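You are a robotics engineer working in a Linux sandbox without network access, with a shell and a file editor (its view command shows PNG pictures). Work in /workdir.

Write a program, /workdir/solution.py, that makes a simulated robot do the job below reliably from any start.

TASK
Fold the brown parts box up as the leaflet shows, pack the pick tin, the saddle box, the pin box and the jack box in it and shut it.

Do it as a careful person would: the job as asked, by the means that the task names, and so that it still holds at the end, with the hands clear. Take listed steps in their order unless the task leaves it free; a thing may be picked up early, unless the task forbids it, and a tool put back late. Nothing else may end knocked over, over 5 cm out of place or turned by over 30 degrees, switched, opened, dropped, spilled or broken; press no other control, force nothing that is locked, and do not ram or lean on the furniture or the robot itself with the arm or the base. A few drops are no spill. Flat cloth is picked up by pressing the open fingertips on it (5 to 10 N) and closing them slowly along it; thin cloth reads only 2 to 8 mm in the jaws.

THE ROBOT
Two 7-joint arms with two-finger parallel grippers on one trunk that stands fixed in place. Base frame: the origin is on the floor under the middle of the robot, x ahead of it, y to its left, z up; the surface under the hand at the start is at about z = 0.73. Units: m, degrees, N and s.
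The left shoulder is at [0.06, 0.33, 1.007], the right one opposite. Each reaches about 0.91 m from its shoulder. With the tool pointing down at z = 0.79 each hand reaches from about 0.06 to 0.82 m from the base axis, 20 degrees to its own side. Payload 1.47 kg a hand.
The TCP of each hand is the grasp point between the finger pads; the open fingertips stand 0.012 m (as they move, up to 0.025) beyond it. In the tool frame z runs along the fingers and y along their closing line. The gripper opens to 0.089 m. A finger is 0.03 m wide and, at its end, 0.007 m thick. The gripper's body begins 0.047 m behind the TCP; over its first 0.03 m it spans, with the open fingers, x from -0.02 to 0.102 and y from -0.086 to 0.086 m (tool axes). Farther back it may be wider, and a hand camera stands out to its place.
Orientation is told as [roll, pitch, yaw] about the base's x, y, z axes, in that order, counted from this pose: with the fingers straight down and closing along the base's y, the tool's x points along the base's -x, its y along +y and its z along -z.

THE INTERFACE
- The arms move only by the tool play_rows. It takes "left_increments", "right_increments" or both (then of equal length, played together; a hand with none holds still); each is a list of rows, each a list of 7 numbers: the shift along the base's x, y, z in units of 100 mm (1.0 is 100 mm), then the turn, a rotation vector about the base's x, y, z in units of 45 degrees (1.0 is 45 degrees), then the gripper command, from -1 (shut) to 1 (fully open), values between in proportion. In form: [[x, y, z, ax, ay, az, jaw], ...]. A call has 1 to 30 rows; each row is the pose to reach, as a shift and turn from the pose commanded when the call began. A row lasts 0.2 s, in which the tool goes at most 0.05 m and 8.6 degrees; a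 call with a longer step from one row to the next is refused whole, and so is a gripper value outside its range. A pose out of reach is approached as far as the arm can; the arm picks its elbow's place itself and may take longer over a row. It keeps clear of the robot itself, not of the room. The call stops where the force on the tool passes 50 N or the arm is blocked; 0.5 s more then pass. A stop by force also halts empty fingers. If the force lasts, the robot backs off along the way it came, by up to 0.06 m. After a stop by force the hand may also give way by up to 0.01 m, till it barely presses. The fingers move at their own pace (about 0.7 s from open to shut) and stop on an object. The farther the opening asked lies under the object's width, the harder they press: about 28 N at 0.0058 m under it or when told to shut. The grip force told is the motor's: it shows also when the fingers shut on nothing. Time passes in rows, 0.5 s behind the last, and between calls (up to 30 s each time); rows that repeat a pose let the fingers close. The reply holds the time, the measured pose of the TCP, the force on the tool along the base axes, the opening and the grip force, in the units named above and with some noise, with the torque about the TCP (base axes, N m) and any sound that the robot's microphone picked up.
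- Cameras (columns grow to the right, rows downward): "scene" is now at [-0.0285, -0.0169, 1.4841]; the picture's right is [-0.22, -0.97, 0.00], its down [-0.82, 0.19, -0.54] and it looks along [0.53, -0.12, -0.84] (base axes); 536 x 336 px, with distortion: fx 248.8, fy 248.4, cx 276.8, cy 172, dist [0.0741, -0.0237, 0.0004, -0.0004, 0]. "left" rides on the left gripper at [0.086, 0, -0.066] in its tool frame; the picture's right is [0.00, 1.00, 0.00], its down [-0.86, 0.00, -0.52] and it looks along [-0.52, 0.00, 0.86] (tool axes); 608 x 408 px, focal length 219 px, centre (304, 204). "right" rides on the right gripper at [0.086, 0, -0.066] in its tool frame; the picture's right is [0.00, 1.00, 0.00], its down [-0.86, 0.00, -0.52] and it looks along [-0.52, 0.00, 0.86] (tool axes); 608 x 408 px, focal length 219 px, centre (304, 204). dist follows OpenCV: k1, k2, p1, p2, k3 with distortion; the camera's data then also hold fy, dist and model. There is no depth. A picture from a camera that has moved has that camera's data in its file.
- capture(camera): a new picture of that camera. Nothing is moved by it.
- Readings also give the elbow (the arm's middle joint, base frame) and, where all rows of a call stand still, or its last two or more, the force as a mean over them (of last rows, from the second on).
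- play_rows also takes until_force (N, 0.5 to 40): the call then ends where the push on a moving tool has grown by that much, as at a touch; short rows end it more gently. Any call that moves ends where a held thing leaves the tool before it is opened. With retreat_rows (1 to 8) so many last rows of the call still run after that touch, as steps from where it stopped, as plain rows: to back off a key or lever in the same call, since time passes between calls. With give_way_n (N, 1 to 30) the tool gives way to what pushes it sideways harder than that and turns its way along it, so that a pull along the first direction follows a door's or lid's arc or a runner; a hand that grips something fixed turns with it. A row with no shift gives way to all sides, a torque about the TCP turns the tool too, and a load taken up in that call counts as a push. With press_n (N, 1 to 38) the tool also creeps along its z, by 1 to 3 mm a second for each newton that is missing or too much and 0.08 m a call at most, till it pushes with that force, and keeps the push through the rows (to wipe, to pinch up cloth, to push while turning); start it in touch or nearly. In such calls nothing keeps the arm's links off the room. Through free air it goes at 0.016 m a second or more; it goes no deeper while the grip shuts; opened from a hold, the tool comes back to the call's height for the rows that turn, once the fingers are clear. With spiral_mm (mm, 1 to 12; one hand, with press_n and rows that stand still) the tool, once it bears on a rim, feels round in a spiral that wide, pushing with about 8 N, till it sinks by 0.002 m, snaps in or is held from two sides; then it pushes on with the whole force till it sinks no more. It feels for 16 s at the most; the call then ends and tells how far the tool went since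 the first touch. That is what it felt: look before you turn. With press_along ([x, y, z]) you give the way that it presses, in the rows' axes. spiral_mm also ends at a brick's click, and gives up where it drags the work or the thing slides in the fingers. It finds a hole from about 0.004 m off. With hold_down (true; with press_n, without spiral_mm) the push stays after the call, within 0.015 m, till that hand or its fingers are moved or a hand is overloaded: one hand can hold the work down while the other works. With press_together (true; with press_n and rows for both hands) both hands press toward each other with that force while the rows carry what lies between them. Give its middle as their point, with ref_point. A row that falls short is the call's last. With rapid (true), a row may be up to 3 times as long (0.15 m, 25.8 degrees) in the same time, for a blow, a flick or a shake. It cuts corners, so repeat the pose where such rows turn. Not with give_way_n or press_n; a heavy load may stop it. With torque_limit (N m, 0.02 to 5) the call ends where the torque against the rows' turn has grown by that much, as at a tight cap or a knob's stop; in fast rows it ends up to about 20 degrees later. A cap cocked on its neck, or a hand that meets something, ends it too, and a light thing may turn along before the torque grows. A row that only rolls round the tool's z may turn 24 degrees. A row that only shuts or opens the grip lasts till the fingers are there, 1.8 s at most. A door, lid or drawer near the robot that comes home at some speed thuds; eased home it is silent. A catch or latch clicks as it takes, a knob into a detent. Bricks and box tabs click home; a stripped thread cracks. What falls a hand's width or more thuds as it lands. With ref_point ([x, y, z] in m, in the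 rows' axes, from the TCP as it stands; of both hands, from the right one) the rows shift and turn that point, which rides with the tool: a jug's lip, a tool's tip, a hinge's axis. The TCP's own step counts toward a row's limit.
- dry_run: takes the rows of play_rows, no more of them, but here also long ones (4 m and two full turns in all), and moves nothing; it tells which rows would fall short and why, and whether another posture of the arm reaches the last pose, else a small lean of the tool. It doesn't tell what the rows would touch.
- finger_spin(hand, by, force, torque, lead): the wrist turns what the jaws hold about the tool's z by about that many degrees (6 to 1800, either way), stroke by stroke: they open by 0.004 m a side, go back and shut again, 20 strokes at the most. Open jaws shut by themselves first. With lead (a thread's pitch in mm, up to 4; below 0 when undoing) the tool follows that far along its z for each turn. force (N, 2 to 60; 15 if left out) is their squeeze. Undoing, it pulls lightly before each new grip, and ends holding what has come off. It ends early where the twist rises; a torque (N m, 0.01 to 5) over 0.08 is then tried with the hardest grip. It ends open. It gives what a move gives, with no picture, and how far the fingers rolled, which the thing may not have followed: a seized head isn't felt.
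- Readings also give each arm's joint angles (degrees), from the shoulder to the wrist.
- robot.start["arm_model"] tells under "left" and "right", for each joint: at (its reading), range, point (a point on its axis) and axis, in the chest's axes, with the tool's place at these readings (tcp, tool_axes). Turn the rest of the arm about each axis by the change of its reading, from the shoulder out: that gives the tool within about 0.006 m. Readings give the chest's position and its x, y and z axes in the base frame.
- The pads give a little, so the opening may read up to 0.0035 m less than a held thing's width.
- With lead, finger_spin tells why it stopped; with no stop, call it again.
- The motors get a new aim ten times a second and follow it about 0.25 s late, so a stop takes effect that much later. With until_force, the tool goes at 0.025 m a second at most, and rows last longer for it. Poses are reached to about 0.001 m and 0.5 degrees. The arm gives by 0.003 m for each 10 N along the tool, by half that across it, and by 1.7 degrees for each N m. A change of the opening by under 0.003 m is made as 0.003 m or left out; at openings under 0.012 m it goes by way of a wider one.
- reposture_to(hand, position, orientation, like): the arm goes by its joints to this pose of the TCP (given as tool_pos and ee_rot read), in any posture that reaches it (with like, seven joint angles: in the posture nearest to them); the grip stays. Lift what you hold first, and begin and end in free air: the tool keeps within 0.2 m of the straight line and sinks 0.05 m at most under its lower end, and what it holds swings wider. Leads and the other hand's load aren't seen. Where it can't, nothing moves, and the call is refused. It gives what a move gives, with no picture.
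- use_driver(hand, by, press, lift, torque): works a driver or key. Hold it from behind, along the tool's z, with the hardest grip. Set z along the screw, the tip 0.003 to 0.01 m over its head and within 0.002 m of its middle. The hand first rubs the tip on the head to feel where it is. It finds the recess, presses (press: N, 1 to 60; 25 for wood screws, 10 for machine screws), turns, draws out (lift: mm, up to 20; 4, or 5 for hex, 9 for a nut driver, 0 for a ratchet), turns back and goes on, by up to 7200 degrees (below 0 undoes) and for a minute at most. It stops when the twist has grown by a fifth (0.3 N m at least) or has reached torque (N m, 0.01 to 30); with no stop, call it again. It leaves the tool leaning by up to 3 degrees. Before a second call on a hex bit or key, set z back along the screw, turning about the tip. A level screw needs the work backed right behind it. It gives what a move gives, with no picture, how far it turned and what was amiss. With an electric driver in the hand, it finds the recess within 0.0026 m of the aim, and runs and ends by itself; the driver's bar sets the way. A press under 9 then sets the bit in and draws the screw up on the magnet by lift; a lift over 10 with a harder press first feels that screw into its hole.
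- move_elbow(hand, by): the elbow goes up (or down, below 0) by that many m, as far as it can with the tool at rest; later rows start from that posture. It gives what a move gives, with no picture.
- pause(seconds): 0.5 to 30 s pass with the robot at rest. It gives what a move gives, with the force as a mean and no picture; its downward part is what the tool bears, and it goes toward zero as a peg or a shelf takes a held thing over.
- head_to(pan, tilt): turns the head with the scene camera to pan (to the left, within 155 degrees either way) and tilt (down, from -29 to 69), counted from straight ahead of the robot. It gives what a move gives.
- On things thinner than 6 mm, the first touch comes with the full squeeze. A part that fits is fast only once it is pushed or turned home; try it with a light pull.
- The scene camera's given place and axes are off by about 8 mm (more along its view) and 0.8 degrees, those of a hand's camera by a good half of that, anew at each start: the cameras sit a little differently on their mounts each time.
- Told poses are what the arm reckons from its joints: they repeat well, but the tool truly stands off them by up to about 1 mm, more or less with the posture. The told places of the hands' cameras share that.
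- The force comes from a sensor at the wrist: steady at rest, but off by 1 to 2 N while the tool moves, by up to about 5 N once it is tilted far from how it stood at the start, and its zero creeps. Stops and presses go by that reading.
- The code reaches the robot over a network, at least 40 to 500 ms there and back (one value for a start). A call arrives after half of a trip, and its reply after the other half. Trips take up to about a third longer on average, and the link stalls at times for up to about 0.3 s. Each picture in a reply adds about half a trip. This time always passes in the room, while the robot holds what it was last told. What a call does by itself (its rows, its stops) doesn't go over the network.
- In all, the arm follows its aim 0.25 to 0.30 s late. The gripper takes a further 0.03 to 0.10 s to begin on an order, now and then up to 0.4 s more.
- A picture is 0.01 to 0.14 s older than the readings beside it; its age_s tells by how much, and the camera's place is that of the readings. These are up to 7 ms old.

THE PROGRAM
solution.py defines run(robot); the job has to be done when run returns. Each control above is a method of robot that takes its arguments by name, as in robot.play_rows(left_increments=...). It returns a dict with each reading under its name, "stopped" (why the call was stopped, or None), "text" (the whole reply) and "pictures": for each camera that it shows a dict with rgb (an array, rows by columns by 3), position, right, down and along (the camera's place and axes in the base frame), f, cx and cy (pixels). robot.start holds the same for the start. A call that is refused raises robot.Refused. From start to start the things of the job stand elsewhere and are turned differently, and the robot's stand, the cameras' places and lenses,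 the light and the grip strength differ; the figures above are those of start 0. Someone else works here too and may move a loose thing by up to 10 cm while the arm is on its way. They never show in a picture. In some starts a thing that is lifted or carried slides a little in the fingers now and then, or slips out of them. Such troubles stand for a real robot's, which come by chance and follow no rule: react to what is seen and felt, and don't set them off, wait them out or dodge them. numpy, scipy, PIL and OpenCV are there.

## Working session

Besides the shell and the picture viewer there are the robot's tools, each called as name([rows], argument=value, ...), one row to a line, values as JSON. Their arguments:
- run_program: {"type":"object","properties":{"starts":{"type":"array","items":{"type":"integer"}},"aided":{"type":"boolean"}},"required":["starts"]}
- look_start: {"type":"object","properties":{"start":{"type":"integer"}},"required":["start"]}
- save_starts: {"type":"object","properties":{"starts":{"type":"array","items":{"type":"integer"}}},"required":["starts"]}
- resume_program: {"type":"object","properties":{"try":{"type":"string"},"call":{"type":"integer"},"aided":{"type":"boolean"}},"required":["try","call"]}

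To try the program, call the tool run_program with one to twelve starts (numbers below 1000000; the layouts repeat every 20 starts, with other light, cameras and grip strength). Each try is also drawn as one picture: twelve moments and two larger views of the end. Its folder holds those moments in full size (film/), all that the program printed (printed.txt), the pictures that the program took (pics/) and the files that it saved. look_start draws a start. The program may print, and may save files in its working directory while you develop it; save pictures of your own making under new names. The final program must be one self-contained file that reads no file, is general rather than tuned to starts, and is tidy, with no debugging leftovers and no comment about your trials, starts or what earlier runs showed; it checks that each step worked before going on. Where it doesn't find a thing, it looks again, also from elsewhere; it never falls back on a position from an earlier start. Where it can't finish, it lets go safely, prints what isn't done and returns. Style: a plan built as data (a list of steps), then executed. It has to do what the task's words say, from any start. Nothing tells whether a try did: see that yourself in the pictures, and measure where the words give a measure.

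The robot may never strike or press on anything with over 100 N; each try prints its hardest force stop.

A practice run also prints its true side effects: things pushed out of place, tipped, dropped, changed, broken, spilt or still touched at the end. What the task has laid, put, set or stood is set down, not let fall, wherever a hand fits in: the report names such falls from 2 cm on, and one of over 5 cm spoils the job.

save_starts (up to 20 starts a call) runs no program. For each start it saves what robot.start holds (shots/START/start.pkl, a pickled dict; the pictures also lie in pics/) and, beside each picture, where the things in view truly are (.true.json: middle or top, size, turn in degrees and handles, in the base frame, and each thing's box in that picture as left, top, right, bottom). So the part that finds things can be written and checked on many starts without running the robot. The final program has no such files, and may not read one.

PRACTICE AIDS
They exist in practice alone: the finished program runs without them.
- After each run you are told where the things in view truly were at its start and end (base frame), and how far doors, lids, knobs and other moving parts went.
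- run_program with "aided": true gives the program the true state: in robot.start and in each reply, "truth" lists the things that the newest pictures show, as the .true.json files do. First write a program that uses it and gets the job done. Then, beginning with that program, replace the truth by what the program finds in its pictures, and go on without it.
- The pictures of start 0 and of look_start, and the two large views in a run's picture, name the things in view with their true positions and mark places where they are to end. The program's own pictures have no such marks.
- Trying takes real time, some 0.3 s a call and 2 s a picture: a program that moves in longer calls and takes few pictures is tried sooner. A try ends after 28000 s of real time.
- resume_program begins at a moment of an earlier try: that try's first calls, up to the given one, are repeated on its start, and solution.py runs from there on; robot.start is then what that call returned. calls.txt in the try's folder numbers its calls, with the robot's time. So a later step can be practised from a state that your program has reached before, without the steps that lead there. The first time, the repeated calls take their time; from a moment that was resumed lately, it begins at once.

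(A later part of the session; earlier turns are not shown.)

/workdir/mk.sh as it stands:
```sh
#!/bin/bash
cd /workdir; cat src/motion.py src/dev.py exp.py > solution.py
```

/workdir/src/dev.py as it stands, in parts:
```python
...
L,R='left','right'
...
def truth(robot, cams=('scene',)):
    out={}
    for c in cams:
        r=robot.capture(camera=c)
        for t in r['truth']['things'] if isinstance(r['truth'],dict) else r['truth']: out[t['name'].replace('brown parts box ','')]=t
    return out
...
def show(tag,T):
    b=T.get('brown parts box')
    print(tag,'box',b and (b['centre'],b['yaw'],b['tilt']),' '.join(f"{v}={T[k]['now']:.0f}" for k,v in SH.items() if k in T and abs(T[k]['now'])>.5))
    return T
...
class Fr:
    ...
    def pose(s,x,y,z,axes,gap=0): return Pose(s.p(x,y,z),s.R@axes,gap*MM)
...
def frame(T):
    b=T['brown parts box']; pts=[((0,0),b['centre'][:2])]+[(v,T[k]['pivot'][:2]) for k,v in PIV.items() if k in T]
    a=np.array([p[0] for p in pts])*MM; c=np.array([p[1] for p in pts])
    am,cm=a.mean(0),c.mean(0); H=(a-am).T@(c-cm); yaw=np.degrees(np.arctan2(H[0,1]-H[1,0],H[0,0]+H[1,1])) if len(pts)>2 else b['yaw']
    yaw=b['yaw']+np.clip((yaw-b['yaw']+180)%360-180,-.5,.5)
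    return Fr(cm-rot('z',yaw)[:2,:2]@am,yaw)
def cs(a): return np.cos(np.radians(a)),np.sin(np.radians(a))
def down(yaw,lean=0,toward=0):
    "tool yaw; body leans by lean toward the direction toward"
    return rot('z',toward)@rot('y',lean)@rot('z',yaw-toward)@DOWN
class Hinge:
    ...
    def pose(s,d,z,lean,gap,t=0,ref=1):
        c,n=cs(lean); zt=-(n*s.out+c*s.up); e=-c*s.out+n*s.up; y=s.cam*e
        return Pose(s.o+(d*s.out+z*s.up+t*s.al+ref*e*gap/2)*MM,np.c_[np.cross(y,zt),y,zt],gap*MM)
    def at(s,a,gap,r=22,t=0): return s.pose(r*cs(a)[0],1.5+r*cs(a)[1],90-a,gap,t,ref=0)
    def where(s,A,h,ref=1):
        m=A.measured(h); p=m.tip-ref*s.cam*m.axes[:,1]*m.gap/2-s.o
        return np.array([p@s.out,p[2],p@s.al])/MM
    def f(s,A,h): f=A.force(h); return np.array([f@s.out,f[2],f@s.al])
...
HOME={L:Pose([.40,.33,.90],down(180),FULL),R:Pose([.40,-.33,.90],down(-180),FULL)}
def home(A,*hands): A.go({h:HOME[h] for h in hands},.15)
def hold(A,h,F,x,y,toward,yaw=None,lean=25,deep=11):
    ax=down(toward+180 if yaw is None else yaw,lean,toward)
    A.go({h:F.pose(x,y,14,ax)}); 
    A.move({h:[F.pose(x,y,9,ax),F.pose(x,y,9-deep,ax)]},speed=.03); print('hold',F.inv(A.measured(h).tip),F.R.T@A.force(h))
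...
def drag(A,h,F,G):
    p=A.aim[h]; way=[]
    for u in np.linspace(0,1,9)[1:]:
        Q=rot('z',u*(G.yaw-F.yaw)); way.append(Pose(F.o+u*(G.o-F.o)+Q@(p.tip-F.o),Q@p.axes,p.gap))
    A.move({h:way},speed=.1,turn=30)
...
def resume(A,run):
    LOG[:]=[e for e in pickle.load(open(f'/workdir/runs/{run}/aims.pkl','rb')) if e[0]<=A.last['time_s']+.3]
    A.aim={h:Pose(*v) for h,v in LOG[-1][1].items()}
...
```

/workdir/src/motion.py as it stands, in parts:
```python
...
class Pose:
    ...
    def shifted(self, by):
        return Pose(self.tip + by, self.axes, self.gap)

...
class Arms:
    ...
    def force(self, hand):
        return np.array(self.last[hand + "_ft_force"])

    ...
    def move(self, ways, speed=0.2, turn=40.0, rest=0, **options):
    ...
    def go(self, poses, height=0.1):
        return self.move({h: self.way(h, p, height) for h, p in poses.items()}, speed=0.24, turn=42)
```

View /workdir/start0/pics/000_scene.png

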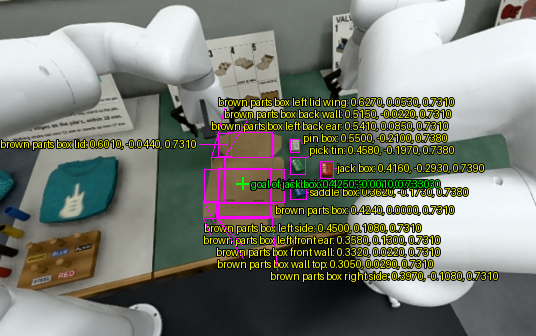

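```bash
cd /workdir && cat shots/0/pics/*scene*.true.json | head -c 7000; ls shots/0/pics runs/030_start0 runs/030_start0/film; cat runs/030_start0/calls.txt | head -80
```

```text
{"time_s": 0.0, "things": [{"name": "brown parts box", "centre": [0.424, 0.0, 0.731], "size": [0.173, 0.138, 0.003], "yaw": -104.0, "tilt": 0, "foot_top_z": [0.73, 0.733], "box": [218, 168, 271, 203]}, {"name": "pick tin", "centre": [0.458, -0.197, 0.738], "size": [0.056, 0.038, 0.016], "yaw": 12.0, "tilt": 0, "foot_top_z": [0.73, 0.746], "box": [290, 157, 305, 174]}, {"name": "brown parts box inside", "top": [0.425, -0.001, 0.733], "size": [0.146, 0.101], "yaw": -104.0}, {"name": "saddle box", "centre": [0.362, -0.173, 0.738], "size": [0.058, 0.034, 0.017], "yaw": 10.0, "tilt": 0, "foot_top_z": [0.73, 0.747], "box": [290, 180, 306, 199]}, {"name": "pin box", "centre": [0.55, -0.21, 0.738], "size": [0.052, 0.036, 0.016], "yaw": -13.0, "tilt": 0, "foot_top_z": [0.73, 0.746], "box": [290, 139, 299, 152]}, {"name": "jack box", "centre": [0.416, -0.293, 0.739], "size": [0.054, 0.04, 0.018], "yaw": -17.0, "tilt": 0, "foot_top_z": [0.73, 0.748], "box": [320, 161, 333, 178]}, {"name": "brown parts box left side", "centre": [0.45, 0.108, 0.731], "moves": "turns", "axis": [0.97, -0.24, 0.0], "pivot": [0.444, 0.084, 0.731], "now": 0.0, "shut_open": [90.0, 0.0], "box": [204, 169, 224, 202]}, {"name": "brown parts box left back ear", "centre": [0.541, 0.085, 0.731], "handles": [[0.559, 0.071, 0.731]], "moves": "turns", "axis": [-0.24, -0.97, 0.0], "pivot": [0.514, 0.093, 0.731], "now": 0.0, "shut_open": [90.0, 0.0], "box": [211, 157, 225, 169]}, {"name": "brown parts box back wall", "centre": [0.515, -0.022, 0.731], "moves": "turns", "axis": [-0.24, -0.97, 0.0], "pivot": [0.491, -0.017, 0.731], "now": -0.0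, "shut_open": [90.0, 0.0], "box": [224, 157, 271, 169]}, {"name": "brown parts box left front ear", "centre": [0.358, 0.13, 0.731], "handles": [[0.333, 0.126, 0.731]], "moves": "turns", "axis": [0.24, 0.97, 0.0], "pivot": [0.386, 0.124, 0.731], "now": -0.0, "shut_open": [90.0, 0.0], "box": [203, 201, 218, 218]}, {"name": "brown parts box front wall", "centre": [0.332, 0.022, 0.731], "moves": "turns", "axis": [0.24, 0.97, 0.0], "pivot": [0.356, 0.016, 0.731], "now": -0.0, "shut_open": [90.0, 0.0], "box": [216, 202, 270, 217]}, {"name": "brown parts box wall top", "centre": [0.305, 0.029, 0.731], "moves": "turns", "axis": [0.24, 0.97, 0.0], "pivot": [0.309, 0.028, 0.731], "now": -0.0, "shut_open": [90.0, 0.0], "box": [217, 216, 269, 218]}, {"name": "thumb nut", "centre": [0.508, -0.572, 0.896], "size": [0.02, 0.019, 0.013], "yaw": -90.0, "tilt": 0, "foot_top_z": [0.889, 0.902]}, {"name": "brown parts box left lid wing", "centre": [0.627, 0.053, 0.731], "handles": [[0.642, 0.065, 0.731]], "moves": "turns", "axis": [0.97, -0.24, 0.0], "pivot": [0.62, 0.036, 0.731], "now": 0.0, "shut_open": [90.0, 0.0], "box": [218, 133, 231, 156]}, {"name": "brown parts box lid", "centre": [0.601, -0.044, 0.731], "moves": "turns", "axis": [-0.24, -0.97, 0.0], "pivot": [0.538, -0.028, 0.731], "now": -0.0, "shut_open": [90.0, 0.0], "box": [227, 132, 272, 157]}, {"name": "brown parts box right side", "centre": [0.397, -0.108, 0.731], "moves": "turns", "axis": [-0.97, 0.24, 0.0], "pivot": [0.403, -0.084, 0.731], "now": 0.0, "shut_open": [90.0, 0.0], "box": [270, 169, 284, 202]}]}runs/030_start0:
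aims.pkl
calls.txt
film
film.png
pics
printed.txt
solution.py

runs/030_start0/film:
00_99s.png
01_99s.png
02_104s.png
03_115s.png
04_119s.png
05_133s.png
06_135s.png
07_140s.png
08_151s.png
09_159s.png
10_192s.png
11_192s.png

shots/0/pics:
000_left.json
000_left.png
000_left.true.json
000_right.json
000_right.png
000_right.true.json
000_scene.json
000_scene.png
000_scene.true.json
1 0.1 s capture
2 3.8 s reposture_to
3 7.8 s reposture_to
4 7.8 s capture
5 7.9 s capture
6 10.6 s play_rows
7 11.8 s play_rows
8 13.6 s play_rows
9 15.1 s play_rows
10 16.9 s play_rows
11 18.2 s play_rows
12 20.8 s play_rows
13 21.8 s play_rows
14 24.5 s play_rows
15 25.8 s play_rows
16 28.4 s play_rows
17 29.9 s play_rows
18 30.0 s capture
19 34.8 s play_rows
20 36.0 s play_rows
21 38.8 s play_rows
22 40.2 s play_rows
23 41.6 s play_rows
24 43.6 s play_rows
25 45.4 s play_rows
26 46.6 s play_rows
27 48.9 s play_rows
28 50.1 s play_rows
29 54.9 s play_rows
30 56.1 s play_rows
31 58.3 s play_rows
32 60.0 s play_rows
33 61.4 s play_rows
34 62.4 s play_rows
35 62.4 s capture
36 66.2 s play_rows
37 67.4 s play_rows
38 70.5 s play_rows
39 71.9 s play_rows
40 73.3 s play_rows
41 75.4 s play_rows
42 77.2 s play_rows
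43 78.4 s play_rows
44 80.6 s play_rows
45 81.8 s play_rows
46 85.8 s play_rows
47 87.0 s play_rows
48 88.6 s play_rows
49 90.5 s play_rows
50 91.5 s play_rows
51 91.5 s capture
52 91.7 s capture
53 94.3 s play_rows
54 96.9 s play_rows
55 97.0 s capture
56 99.0 s play_rows
57 99.1 s capture
58 99.2 s capture
59 101.9 s play_rows
60 101.9 s capture
61 103.9 s play_rows
62 103.9 s capture
63 106.4 s play_rows
64 115.0 s pause
65 115.0 s capture
66 116.9 s play_rows
67 116.9 s capture
68 119.4 s play_rows
69 119.4 s capture
70 121.5 s play_rows
71 121.5 s capture
72 124.0 s play_rows
73 132.6 s pause
74 132.6 s capture
75 134.7 s play_rows
76 134.7 s capture
77 137.4 s play_rows
78 137.4 s capture
79 139.5 s play_rows
80 139.6 s capture
```

```bash
cd /workdir && ls -lt v | head -60; cat lib0.py; cat crop.py
```

```text
total 15512
-rw-r--r-- 1 agent agent 1397272 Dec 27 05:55 a.png
-rw-r--r-- 1 agent agent 1740182 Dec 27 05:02 b.png
-rw-r--r-- 1 agent agent 2953011 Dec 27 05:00 leaf.png
-rw-r--r-- 1 agent agent 2201599 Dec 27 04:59 all_b.png
-rw-r--r-- 1 agent agent 3263001 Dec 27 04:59 all_a.png
-rw-r--r-- 1 agent agent 1725824 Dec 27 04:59 s0_left.png
-rw-r--r-- 1 agent agent 1552832 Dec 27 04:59 s0_right.png
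-rw-r--r-- 1 agent agent 1032579 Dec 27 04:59 s0_scene.png
import numpy as np, cv2, pickle, json
from scipy.spatial.transform import Rotation as Rot
R0=np.diag([-1.,1,-1])
def rpy2R(o): return Rot.from_euler('xyz',o,degrees=True).as_matrix()@R0
def R2rpy(R): return Rot.from_matrix(R@R0.T).as_euler('xyz',degrees=True)
def rz(a): return Rot.from_euler('z',a,degrees=True).as_matrix()
def rx(a): return Rot.from_euler('x',a,degrees=True).as_matrix()
def ry(a): return Rot.from_euler('y',a,degrees=True).as_matrix()
def project(p,X):
    d=np.asarray(X,float)-p['position']
    z=d@p['along']; x=d@p['right']/z; y=d@p['down']/z
    if 'dist' in p and p.get('dist') is not None:
        k1,k2,p1,p2,k3=p['dist']; r2=x*x+y*y; s=1+k1*r2+k2*r2**2+k3*r2**3
        x,y=x*s+2*p1*x*y+p2*(r2+2*x*x), y*s+p1*(r2+2*y*y)+2*p2*x*y
    return np.stack([p['f']*x+p['cx'],p.get('fy',p['f'])*y+p['cy']],-1),z
def rectify(p,O,U,V,ur,vr,res):
    u=np.arange(ur[0],ur[1],res); v=np.arange(vr[1],vr[0],-res)
    X=O+u[None,:,None]*np.array(U)+v[:,None,None]*np.array(V)
    uv,z=project(p,X); uv[z<=0]=-10
    return cv2.remap(np.ascontiguousarray(p['rgb'][...,::-1]),uv[...,0].astype('f4')-.5,uv[...,1].astype('f4')-.5,cv2.INTER_CUBIC)
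def grid(im,ur,vr,res,step=0.01,col=(0,255,255)):
    im=im.copy(); o=im.copy()
    for u in np.arange(np.ceil(ur[0]/step-1e-6)*step,ur[1],step):
        x=int(round((u-ur[0])/res)); cv2.line(o,(x,0),(x,im.shape[0]),col,1)
    for v in np.arange(np.ceil(vr[0]/step-1e-6)*step,vr[1],step):
        y=int(round((vr[1]-v)/res)); cv2.line(o,(0,y),(im.shape[1],y),col,1)
    im=cv2.addWeighted(im,.75,o,.25,0)
    for u in np.arange(np.ceil(ur[0]/step/2-1e-6)*step*2,ur[1],step*2):
        cv2.putText(im,f'{u*1000:.0f}',(int((u-ur[0])/res)-8,10),0,.35,(0,0,255),1)
    for v in np.arange(np.ceil(vr[0]/step/2-1e-6)*step*2,vr[1],step*2):
        cv2.putText(im,f'{v*1000:.0f}',(0,int((vr[1]-v)/res)+4),0,.35,(0,0,255),1)
    return im
import sys,cv2,numpy as np,glob
# crop.py out x0 y0 x1 y1 scale cols files...
out=sys.argv[1]; x0,y0,x1,y1=map(int,sys.argv[2:6]); sc=float(sys.argv[6]); cols=int(sys.argv[7])
ims=[]
for f in sys.argv[8:]:
    im=cv2.resize(cv2.imread(f)[y0:y1,x0:x1],None,fx=sc,fy=sc,interpolation=cv2.INTER_CUBIC); cv2.putText(im,f.split('/')[-1][:12],(2,12),0,.45,(0,255,255),1); ims.append(im)
h=max(i.shape[0] for i in ims); w=max(i.shape[1] for i in ims)
ims=[cv2.copyMakeBorder(i,0,h-i.shape[0],0,w-i.shape[1],0) for i in ims]
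while len(ims)%cols: ims.append(ims[0]*0)
cv2.imwrite(out,np.vstack([np.hstack(ims[i:i+cols]) for i in range(0,len(ims),cols)]))
```

View /workdir/runs/030_start0/film.png

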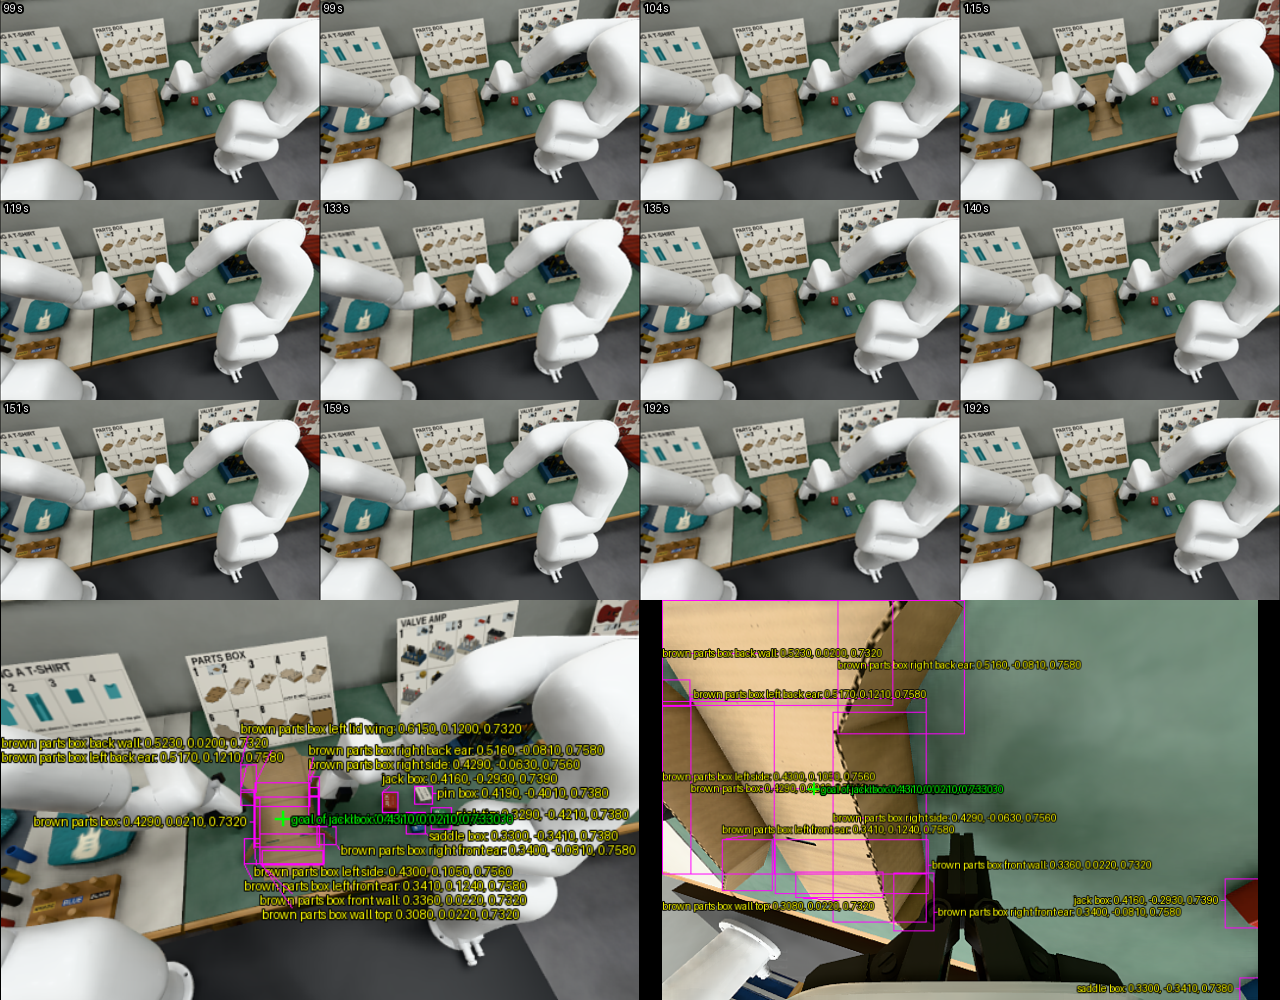

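View /workdir/v/leaf.png

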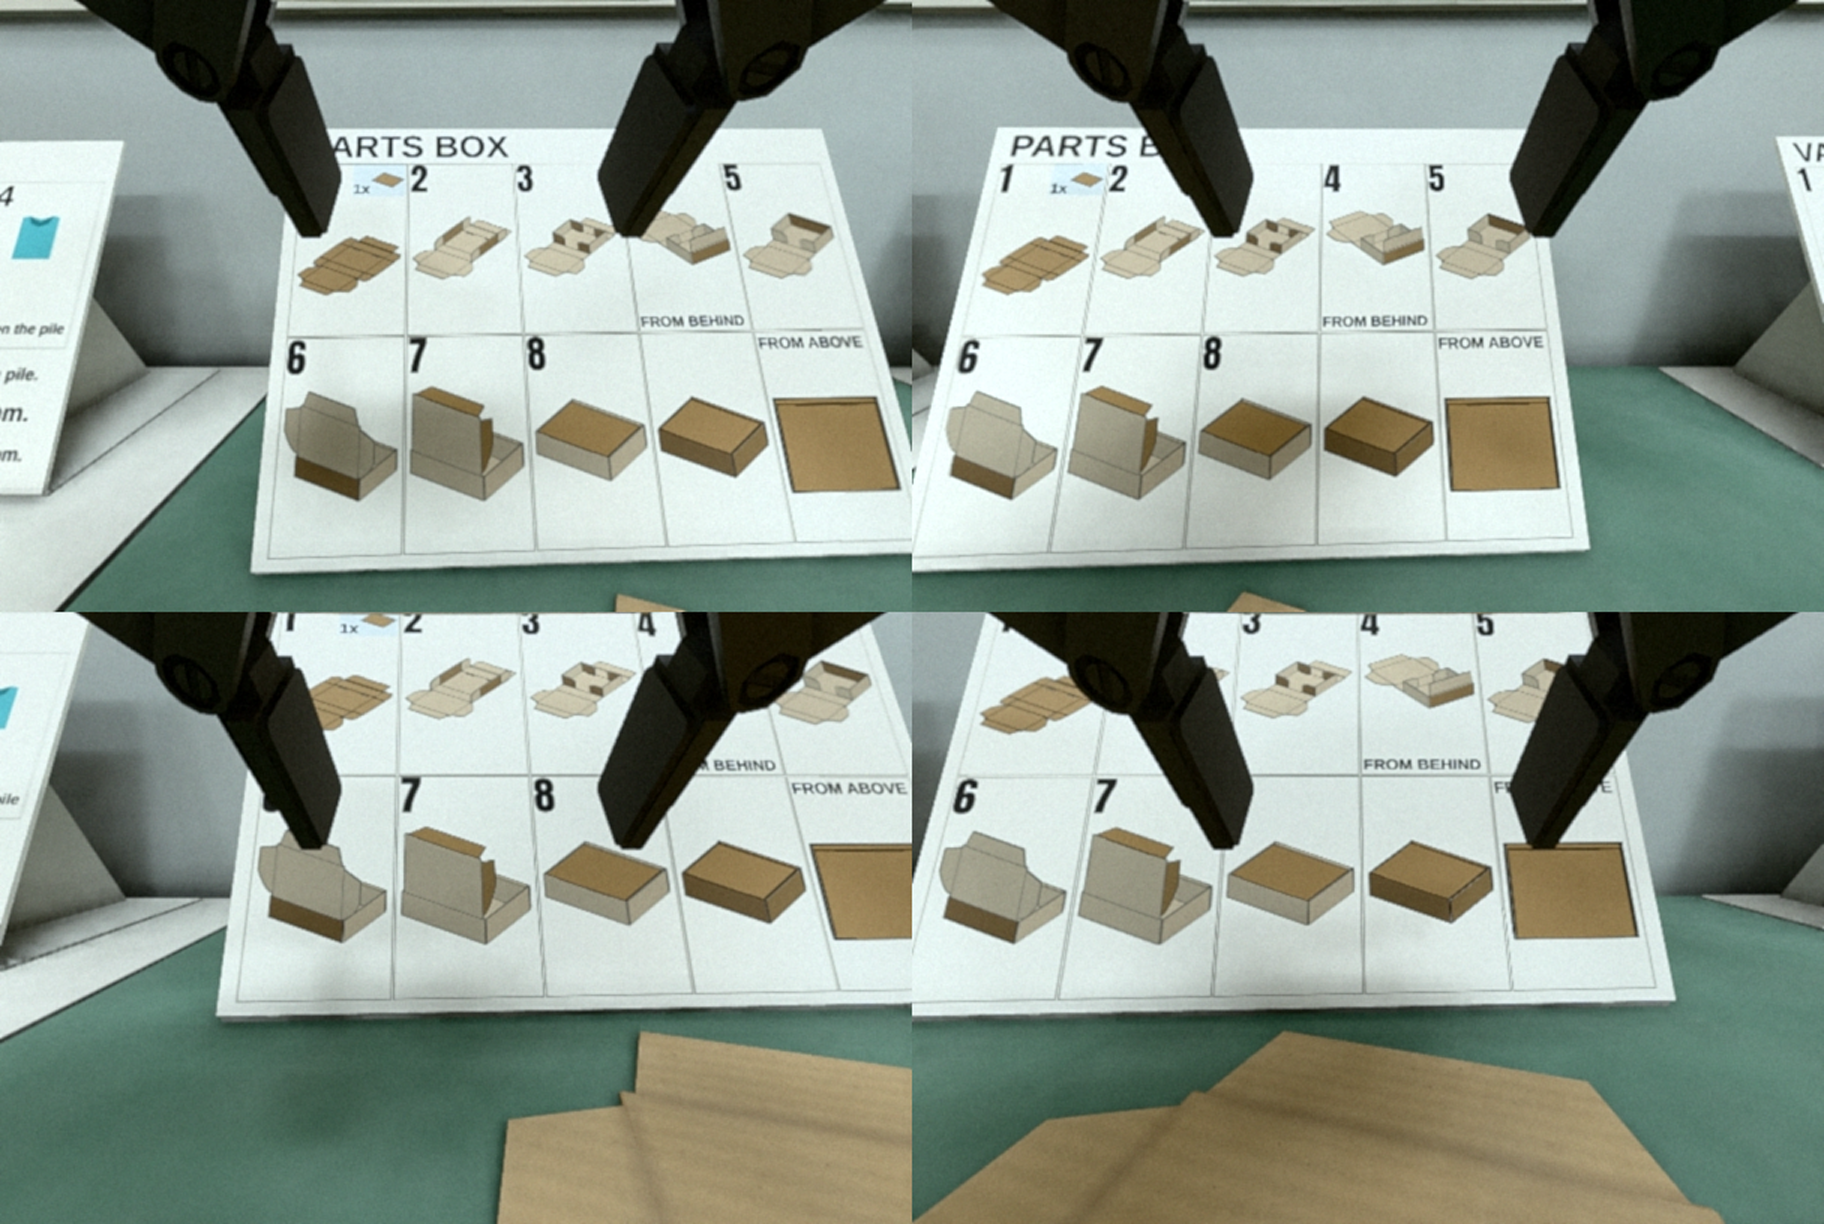

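```bash
cd /workdir && for r in 021 022 023 025 028 029; do echo "== $r"; sed -n '/^def run/,$p' runs/${r}_start0/solution.py; done
```

```text
== 021
def run(robot):
    A=Arms(robot); t0=time.time()
    F=frame(truth(robot))
    H=Hinge(F,(86.5,0),(1,0),cam=-1)
    A.go({L:HOME[L],R:H.at(75,30,60)},.08); A.move({R:[H.at(75,30),H.at(75,0),H.at(85,0)]})
    G=Fr((.48,.02),0); drag(A,R,F,G); H=Hinge(G,(86.5,0),(1,0),cam=-1)
    A.move({R:[H.at(72,0),H.at(72,30),H.at(72,30,70)]})
    F=frame(show('turned',truth(robot)))
    home(A,R)
    hold(A,R,F,0,0,-90,lean=20); ears(A,L,F,1); home(A,L,R)
    hold(A,L,F,0,0,90,lean=20); ears(A,R,F,-1); home(A,R)
    show('ears',truth(robot,('scene','right')))
    print('time',time.time()-t0)
== 022
def run(robot):
    A=Arms(robot); t0=time.time()
    F=frame(truth(robot))
    H=Hinge(F,(86.5,0),(1,0),cam=-1)
    A.go({L:HOME[L],R:H.at(75,30,60)},.08); A.move({R:[H.at(75,30),H.at(75,0),H.at(85,0)]})
    G=Fr((.45,.02),0); drag(A,R,F,G); H=Hinge(G,(86.5,0),(1,0),cam=-1)
    A.move({R:[H.at(78,0),H.at(78,30),H.pose(12,65,0,30,ref=0)]})
    F=frame(show('turned',truth(robot)))
    home(A,R)
    hold(A,R,F,0,0,-90,lean=20); ears(A,L,F,1); home(A,L,R)
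    hold(A,L,F,0,0,90,lean=20); ears(A,R,F,-1); home(A,R)
    show('ears',truth(robot,('scene','right')))
    print('time',time.time()-t0)
== 023
def run(robot):
    A=Arms(robot); t0=time.time()
    F=frame(truth(robot))
    hold(A,L,F,0,8,90,lean=25); ears(A,R,F,-1)
    H=Hinge(F,(0,-69.1),(0,-1),cam=-1); h=R; t=0
    print(A.turn_of(R,H.pose(0,0,0,0).axes))
    w=103; l0=5; g=50
    A.go({h:H.pose(w+8,20,l0,g,t)},.09); A.move({h:[H.pose(w+8,8,l0,g,t),H.pose(w+8,-2,l0,g,t)]},speed=.04); z0=H.where(A,h)[1]; H.pr(A,h,'table')
    A.move({h:[H.pose(w+4,z0,l0,g,t),H.pose(w-6,z0,l0,g,t)]},speed=.03); H.pr(A,h,'load')
    def arc(a,r,lean,gap,under=1.2): return H.pose(r*cs(a)[0]+under*cs(a)[1],z0+1.2+r*cs(a)[1]-under*cs(a)[0],lean,gap,t)
    for a in (8,16,24):
        A.move({h:[arc(b,w-6,l0+b*1.3,g) for b in (a-4,a)]},speed=.04); H.pr(A,h,'lift'); show('',truth(robot))
    A.move({h:[arc(24,w+12,38,g),H.pose(w+8,z0+3,38,24,t)]},speed=.06); show('',truth(robot))
    A.move({h:H.pose(w-14,z0+3,38,24,t)},speed=.04); H.pr(A,h,'in'); show('',truth(robot))
    print('time',time.time()-t0)
== 025
def run(robot):
    A=Arms(robot); t0=time.time()
    resume(A,'024_start0') if 0 else None
    F=Fr((.4535,.0143),-1)
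    H=Hinge(F,(0,-69.1),(0,-1),cam=-1); h=R; t=0
    w=103; l0=5; g=50; z0=.2
    def arc(a,r,lean,gap,under=1.2): return H.pose(r*cs(a)[0]+under*cs(a)[1],z0+1.2+r*cs(a)[1]-under*cs(a)[0],lean,gap,t)
    A.aim[R]=arc(8,w-6,15.4,g); A.aim[L]=Fr((.452,.0175),0).pose(0,8,-2,down(270,25,90))
    def s(tag,ref=1): H.pr(A,h,tag,ref); show('',truth(robot))
    for p in ((93,27,30,50),(87,38,45,40),(78,44,48,36),(68,44,48,36),(55,40,48,30)):
        A.move({h:H.pose(*p)},speed=.04); s(p)
    A.move({h:[arc(55,45,35,20),arc(75,43,15,20),arc(90,43,0,20)]},speed=.06); s('up')
    A.move({h:[arc(70,43,20,20),arc(50,43,40,24),arc(47,125,40,24)]},speed=.1); s('off')
    print('time',time.time()-t0)
== 028
def run(robot):
    A=Arms(robot); t0=time.time()
    resume(A,'025_start0')
    F=Fr((.4538,.015),-1)
    H=Hinge(F,(0,-69.1),(0,-1),cam=-1)
    def s(h,tag,ref=1): H.pr(A,h,tag,ref); show('',truth(robot))
    def iw(c,gap,r=22): return H.pose(*chain(*c,r),90-sum(c),gap,ref=0)
    A.go({R:tips(H,(150,75),(195,45),-45)})
    A.go({L:H.pose(68,100,18,44,ref=0)},.12)
    A.move({L:[H.pose(55,60,18,44,ref=0),iw((46,16,10),0)]},speed=.08,rest=1); s(L,'grip',0)
    for c in ((58,22,15),(66,30,25),(72,37,33),(76,43,41)):
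        A.move({L:iw(c,0)},speed=.05,turn=25); s(L,c,0)
    print('time',time.time()-t0)
== 029
def run(robot):
    A=Arms(robot); t0=time.time()
    resume(A,'028_start0')
    F=Fr((.4538,.015),-1)
    H=Hinge(F,(0,-69.1),(0,-1),cam=-1); t=-45
    def s(h,tag,ref=1): H.pr(A,h,tag,ref); show('',truth(robot))
    p=tips(H,(-12.5,66),(27,38),t)
    A.move({R:p.shifted(-.04*p.axes[:,2])}); A.move({R:p},speed=.05); s(R,'straddle')
    p=A.aim[L].opened(.014); A.move({L:[p,p.shifted(-.04*p.axes[:,2])]},speed=.08); A.move({L:A.aim[L].shifted([0,.05,.08])}); s(R,'free')
    for i,o in (((-38,55),(0,32)),((-37,46),(0,28)),((-35,38),(0,24)),((-25,26),(0,21)),((-17,22),(0,21)),((-10,21),(0,21)),((-7,21),(-3,21))):
        A.move({R:tips(H,np.add(i,(20,0)),np.add(o,(20,0)),t)},speed=.04); s(R,i)
    print([k for k in A.last if k not in robot.start])
    A.move({R:tips(H,(0,21),(30,21),t)},speed=.04); s(R,'open')
    print('time',time.time()-t0)
```

```bash
cd /workdir
cat >> src/dev.py <<'E'
def press(A,F,deep=11,wait=6):
    H={L:Hinge(F,(-86.5,0),(-1,0),cam=1),R:Hinge(F,(86.5,0),(1,0),cam=-1)}
    def P(h,d,z,l=15): return H[h].pose(d,z,l,0,ref=0)
    path=[(12,34),(-10,35),(-24,32)]
    A.move({h:[P(h,*p) for p in path+[(-29,28),(-29-.62*deep,28-.79*deep)]] for h in H},speed=.06)
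    A.robot.pause(seconds=wait); show('pressed',truth(A.robot))
    A.move({h:[P(h,*p) for p in path[::-1]+[(40,30)]] for h in H},speed=.08)
def ears(A,h,F,sy,lean=15,top=138,wait=0):
    ax=down(90*sy+180,lean,90*sy)
    for sx in (-1,1):
        def pin(a,r,far):
            c,n=cs(a); return F.pose(sx*(87-r*n*.95+(-13 if far else 13)),sy*(65.6+r*c+11),16,ax)
        A.go({h:pin(-48,45,0)},.075)
        way=[pin(a,44,0) for a in (-20,0,30,60,85)]+[pin(a,36,1) for a in (100,120,top)]
        A.move({h:way},speed=.07)
        if wait: A.robot.pause(seconds=wait)
        print('ear',F.R.T@A.force(h),end=' '); show('',truth(A.robot))
        A.move({h:way[-2:-5:-1]},speed=.1)
E
cat > exp.py <<'E'
def run(robot):
    A=Arms(robot); t0=time.time()
    F=frame(truth(robot))
    press(A,F,12,7)
    F=frame(show('sides',truth(robot)))
    H=Hinge(F,(86.5,0),(1,0),cam=-1)
    A.go({L:HOME[L],R:H.at(90,30,60)},.08); A.move({R:[H.at(90,30),H.at(90,0)]})
    G=Fr((.45,.02),0); drag(A,R,F,G); H=Hinge(G,(86.5,0),(1,0),cam=-1)
    A.move({R:[H.at(90,30),H.at(90,30,65)]})
    F=frame(show('turned',truth(robot)))
    home(A,R)
    hold(A,R,F,0,0,-90,lean=20); ears(A,L,F,1,wait=3); home(A,L,R)
    hold(A,L,F,0,8,90,lean=25); ears(A,R,F,-1); A.move({R:A.aim[R].shifted([0,-.02,.06])})
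    show('ears',truth(robot,('scene','right')))
    print('time',time.time()-t0)
E
./mk.sh
```

```text
(no output)
```

resume_program(try="020_start0", call=57, aided=true)

```text
start 0: the program ran to its end; ended at 187 s after 38 calls; force stops 0; side effects: parts box is still touched; picture: runs/031_start0/film.png
truly, at the start (base frame, m): brown parts box middle [0.424, 0.0, 0.731], turned -104.0 degrees; pick tin middle [0.458, -0.197, 0.738], turned 12.0 degrees; brown parts box inside top [0.425, -0.001, 0.733], turned -104.0 degrees; saddle box middle [0.362, -0.173, 0.738], turned 10.0 degrees; pin box middle [0.55, -0.21, 0.738], turned -13.0 degrees; jack box middle [0.416, -0.293, 0.739], turned -17.0 degrees; brown parts box left side middle [0.45, 0.108, 0.731], turned to 0.0 degrees (shut 90.0, open 0.0); brown parts box left back ear middle [0.541, 0.085, 0.731], turned to 0.0 degrees (shut 90.0, open 0.0); brown parts box back wall middle [0.515, -0.022, 0.731], turned to -0.0 degrees (shut 90.0, open 0.0); brown parts box left front ear middle [0.358, 0.13, 0.731], turned to -0.0 degrees (shut 90.0, open 0.0); brown parts box front wall middle [0.332, 0.022, 0.731], turned to -0.0 degrees (shut 90.0, open 0.0); brown parts box wall top middle [0.305, 0.029, 0.731], turned to -0.0 degrees (shut 90.0, open 0.0); thumb nut middle [0.508, -0.572, 0.896], turned -90.0 degrees; brown parts box left lid wing middle [0.627, 0.053, 0.731], turned to 0.0 degrees (shut 90.0, open 0.0); brown parts box lid middle [0.601, -0.044, 0.731], turned to -0.0 degrees (shut 90.0, open 0.0); brown parts box right side middle [0.397, -0.108, 0.731], turned to 0.0 degrees (shut 90.0, open 0.0)
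truly, at the end (base frame, m): brown parts box middle [0.455, 0.016, 0.731], turned -1.0 degrees; brown parts box inside top [0.455, 0.018, 0.733], turned -1.0 degrees; brown parts box right front ear middle [0.516, -0.061, 0.759], turned to 69.1 degrees (shut 90.0, open 0.0); brown parts box back wall middle [0.456, 0.11, 0.731], turned to 0.1 degrees (shut 90.0, open 0.0); brown parts box left back ear middle [0.393, 0.088, 0.759], turned to 79.0 degrees (shut 90.0, open 0.0); brown parts box right back ear middle [0.518, 0.087, 0.758], turned to 77.4 degrees (shut 90.0, open 0.0); brown parts box left side middle [0.365, 0.017, 0.756], turned to 83.0 degrees (shut 90.0, open 0.0); brown parts box right side middle [0.544, 0.015, 0.756], turned to 84.5 degrees (shut 90.0, open 0.0); brown parts box left front ear middle [0.392, -0.058, 0.759], turned to 71.4 degrees (shut 90.0, open 0.0); brown parts box front wall middle [0.454, -0.078, 0.732], turned to 0.2 degrees (shut 90.0, open 0.0); brown parts box wall top middle [0.453, -0.106, 0.732], turned to 0.0 degrees (shut 90.0, open 0.0); brown parts box inner wall middle [0.453, -0.133, 0.732], turned to 0.0 degrees (shut 90.0, open 0.0); brown parts box lid middle [0.457, 0.198, 0.732], turned to -0.1 degrees (shut 90.0, open 0.0); brown parts box left lid wing middle [0.357, 0.202, 0.732], turned to 0.0 degrees (shut 90.0, open 0.0); brown parts box right lid wing middle [0.558, 0.2, 0.732], turned to 0.2 degrees (shut 90.0, open 0.0); brown parts box lid flap middle [0.458, 0.282, 0.732], turned to -0.0 degrees (shut 90.0, open 0.0)
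truly, parts that move: brown parts box left side turns from 90 (shut) to 0 (open) degrees: 0 at the start, 0 to 150.4 on the way, 83 at the end; brown parts box left back ear turns from 90 (shut) to 0 (open) degrees: 0 at the start, -36.1 to 139.3 on the way, 79 at the end; brown parts box back wall turns from 90 (shut) to 0 (open) degrees: -0 at the start, -0 to 0.1 on the way, 0.1 at the end; brown parts box left front ear turns from 90 (shut) to 0 (open) degrees: -0 at the start, -35.6 to 140.9 on the way, 71.4 at the end; brown parts box front wall turns from 90 (shut) to 0 (open) degrees: -0 at the start, -0 to 0.2 on the way, 0.2 at the end; brown parts box wall top turns from 90 (shut) to 0 (open) degrees: -0 at the start, -0 to -0 on the way, 0 at the end; brown parts box left lid wing turns from 90 (shut) to 0 (open) degrees: 0 at the start, 0 to 0 on the way, 0 at the end; brown parts box lid turns from 90 (shut) to 0 (open) degrees: -0 at the start, -0.1 to -0 on the way, -0.1 at the end
pressed box ([0.427, 0.021, 0.731], -90.0, 0) LS=150 RS=151 LFE=-36 RFE=-36 LBE=-36 RBE=-37
sides box ([0.425, 0.023, 0.732], -91.0, 0) LS=58 RS=88 LFE=-7 RFE=-16 LBE=-7 RBE=-16
turned box ([0.451, 0.019, 0.731], 0.0, 0) LS=71 RS=88 RFE=-16 LBE=-12 RBE=-16
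hold [3.  1.  7.7] [-4.  -2.  18.7]
ear [1.  0.9 0.3]  box ([0.453, 0.02, 0.731], 0.0, 0) LS=86 RS=88 LFE=-11 RFE=-16 LBE=139 RBE=-16
ear [0.3 0.6 0.5]  box ([0.453, 0.02, 0.731], 0.0, 0) LS=84 RS=87 LFE=-11 RFE=-16 LBE=79 RBE=135
hold [2.  7.7 8.4] [-6.7  5.4 24.1]
ear [ 0.7 -0.7  0.2]  box ([0.454, 0.016, 0.731], -1.0, 0) LS=86 RS=85 LFE=141 RFE=-16 LBE=79 RBE=77
ear [ 0.2 -0.5  0.2]  box ([0.455, 0.016, 0.731], -1.0, 0) LS=83 RS=89 LFE=71 RFE=137 LBE=79 RBE=77
ears box ([0.455, 0.016, 0.731], -1.0, 0) LS=83 RS=84 LFE=71 RFE=69 LBE=79 RBE=77
time 41.41354751586914
```

```bash
cd /workdir && ls runs/031_start0/pics runs/031_start0/film | head -40; tail -n +57 runs/031_start0/calls.txt | tr '\n' ';'; cd runs/031_start0/pics; python3 ../../../crop.py ../../../v/a.png 150 90 350 240 3 3 $(ls *scene.png | head -6)
```

```text
runs/031_start0/film:
00_99s.png
01_99s.png
02_110s.png
03_112s.png
04_123s.png
05_132s.png
06_144s.png
07_154s.png
08_168s.png
09_176s.png
10_184s.png
11_187s.png

runs/031_start0/pics:
078_scene.json
078_scene.png
079_scene.json
079_scene.png
083_scene.json
083_scene.png
085_scene.json
085_scene.png
091_scene.json
091_scene.png
100_scene.json
100_scene.png
106_scene.json
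106_scene.png
115_scene.json
115_scene.png
119_scene.json
119_scene.png
122_scene.json
122_scene.png
123_right.json
123_right.png
57 99.1 s capture;58 99.2 s capture;59 102.1 s play_rows;60 109.6 s pause;61 109.7 s capture;62 111.7 s play_rows;63 111.9 s capture;64 115.5 s play_rows;65 117.3 s play_rows;66 121.2 s play_rows;67 123.0 s play_rows;68 123.0 s capture;69 127.5 s play_rows;70 131.8 s play_rows;71 133.0 s play_rows;72 137.2 s play_rows;73 140.6 s play_rows;74 144.2 s pause;75 144.3 s capture;76 146.5 s play_rows;77 149.3 s play_rows;78 153.5 s play_rows;79 157.1 s pause;80 157.1 s capture;81 158.6 s play_rows;82 163.4 s play_rows;83 167.6 s play_rows;84 168.8 s play_rows;85 173.0 s play_rows;86 176.4 s play_rows;87 176.5 s capture;88 178.1 s play_rows;89 180.9 s play_rows;90 184.3 s play_rows;91 184.4 s capture;92 185.8 s play_rows;93 187.0 s play_rows;94 187.0 s capture;95 187.1 s capture;
```

View /workdir/v/a.png

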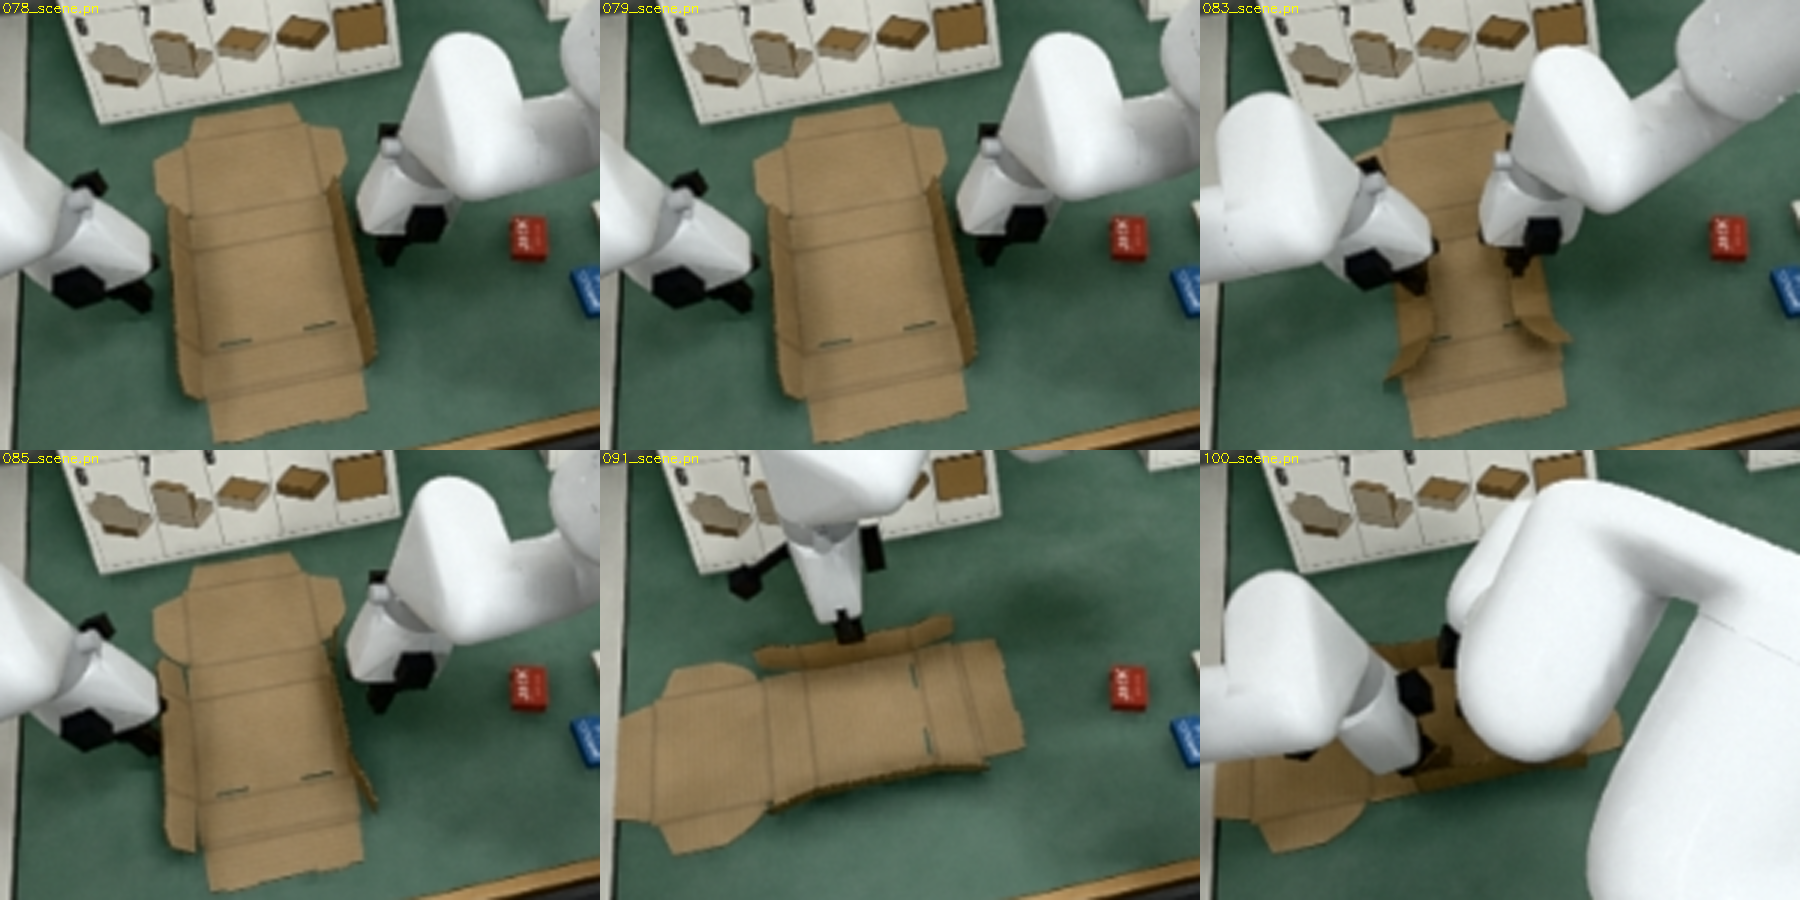

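```bash
cd /workdir && cat > exp.py <<'E'
def run(robot):
    A=Arms(robot); resume(A,'031_start0')
    F=frame(truth(robot))
    H={L:Hinge(F,(-86.5,0),(-1,0),cam=1),R:Hinge(F,(86.5,0),(1,0),cam=-1)}
    def P(h,d,z,l=15): return H[h].pose(d,z,l,0,ref=0)
    def s(tag):
        T=truth(robot); print(tag,[(H[h].where(A,h,0)[:2],H[h].f(A,h)[:2],round(A.last[h+'_opening']*1e3,1)) for h in H].__repr__().replace('array',''),[T[k]['now'] for k in ('left side','right side','left back ear','right back ear')])
    for p in ((-29,28),(-24,32),(-10,35),(0,35),(12,34),(25,32),(40,30)):
        A.move({h:P(h,*p) for h in H},speed=.08); s(p)
    for i in range(3): robot.pause(seconds=2); s(i)
E
./mk.sh
```

```text
(no output)
```

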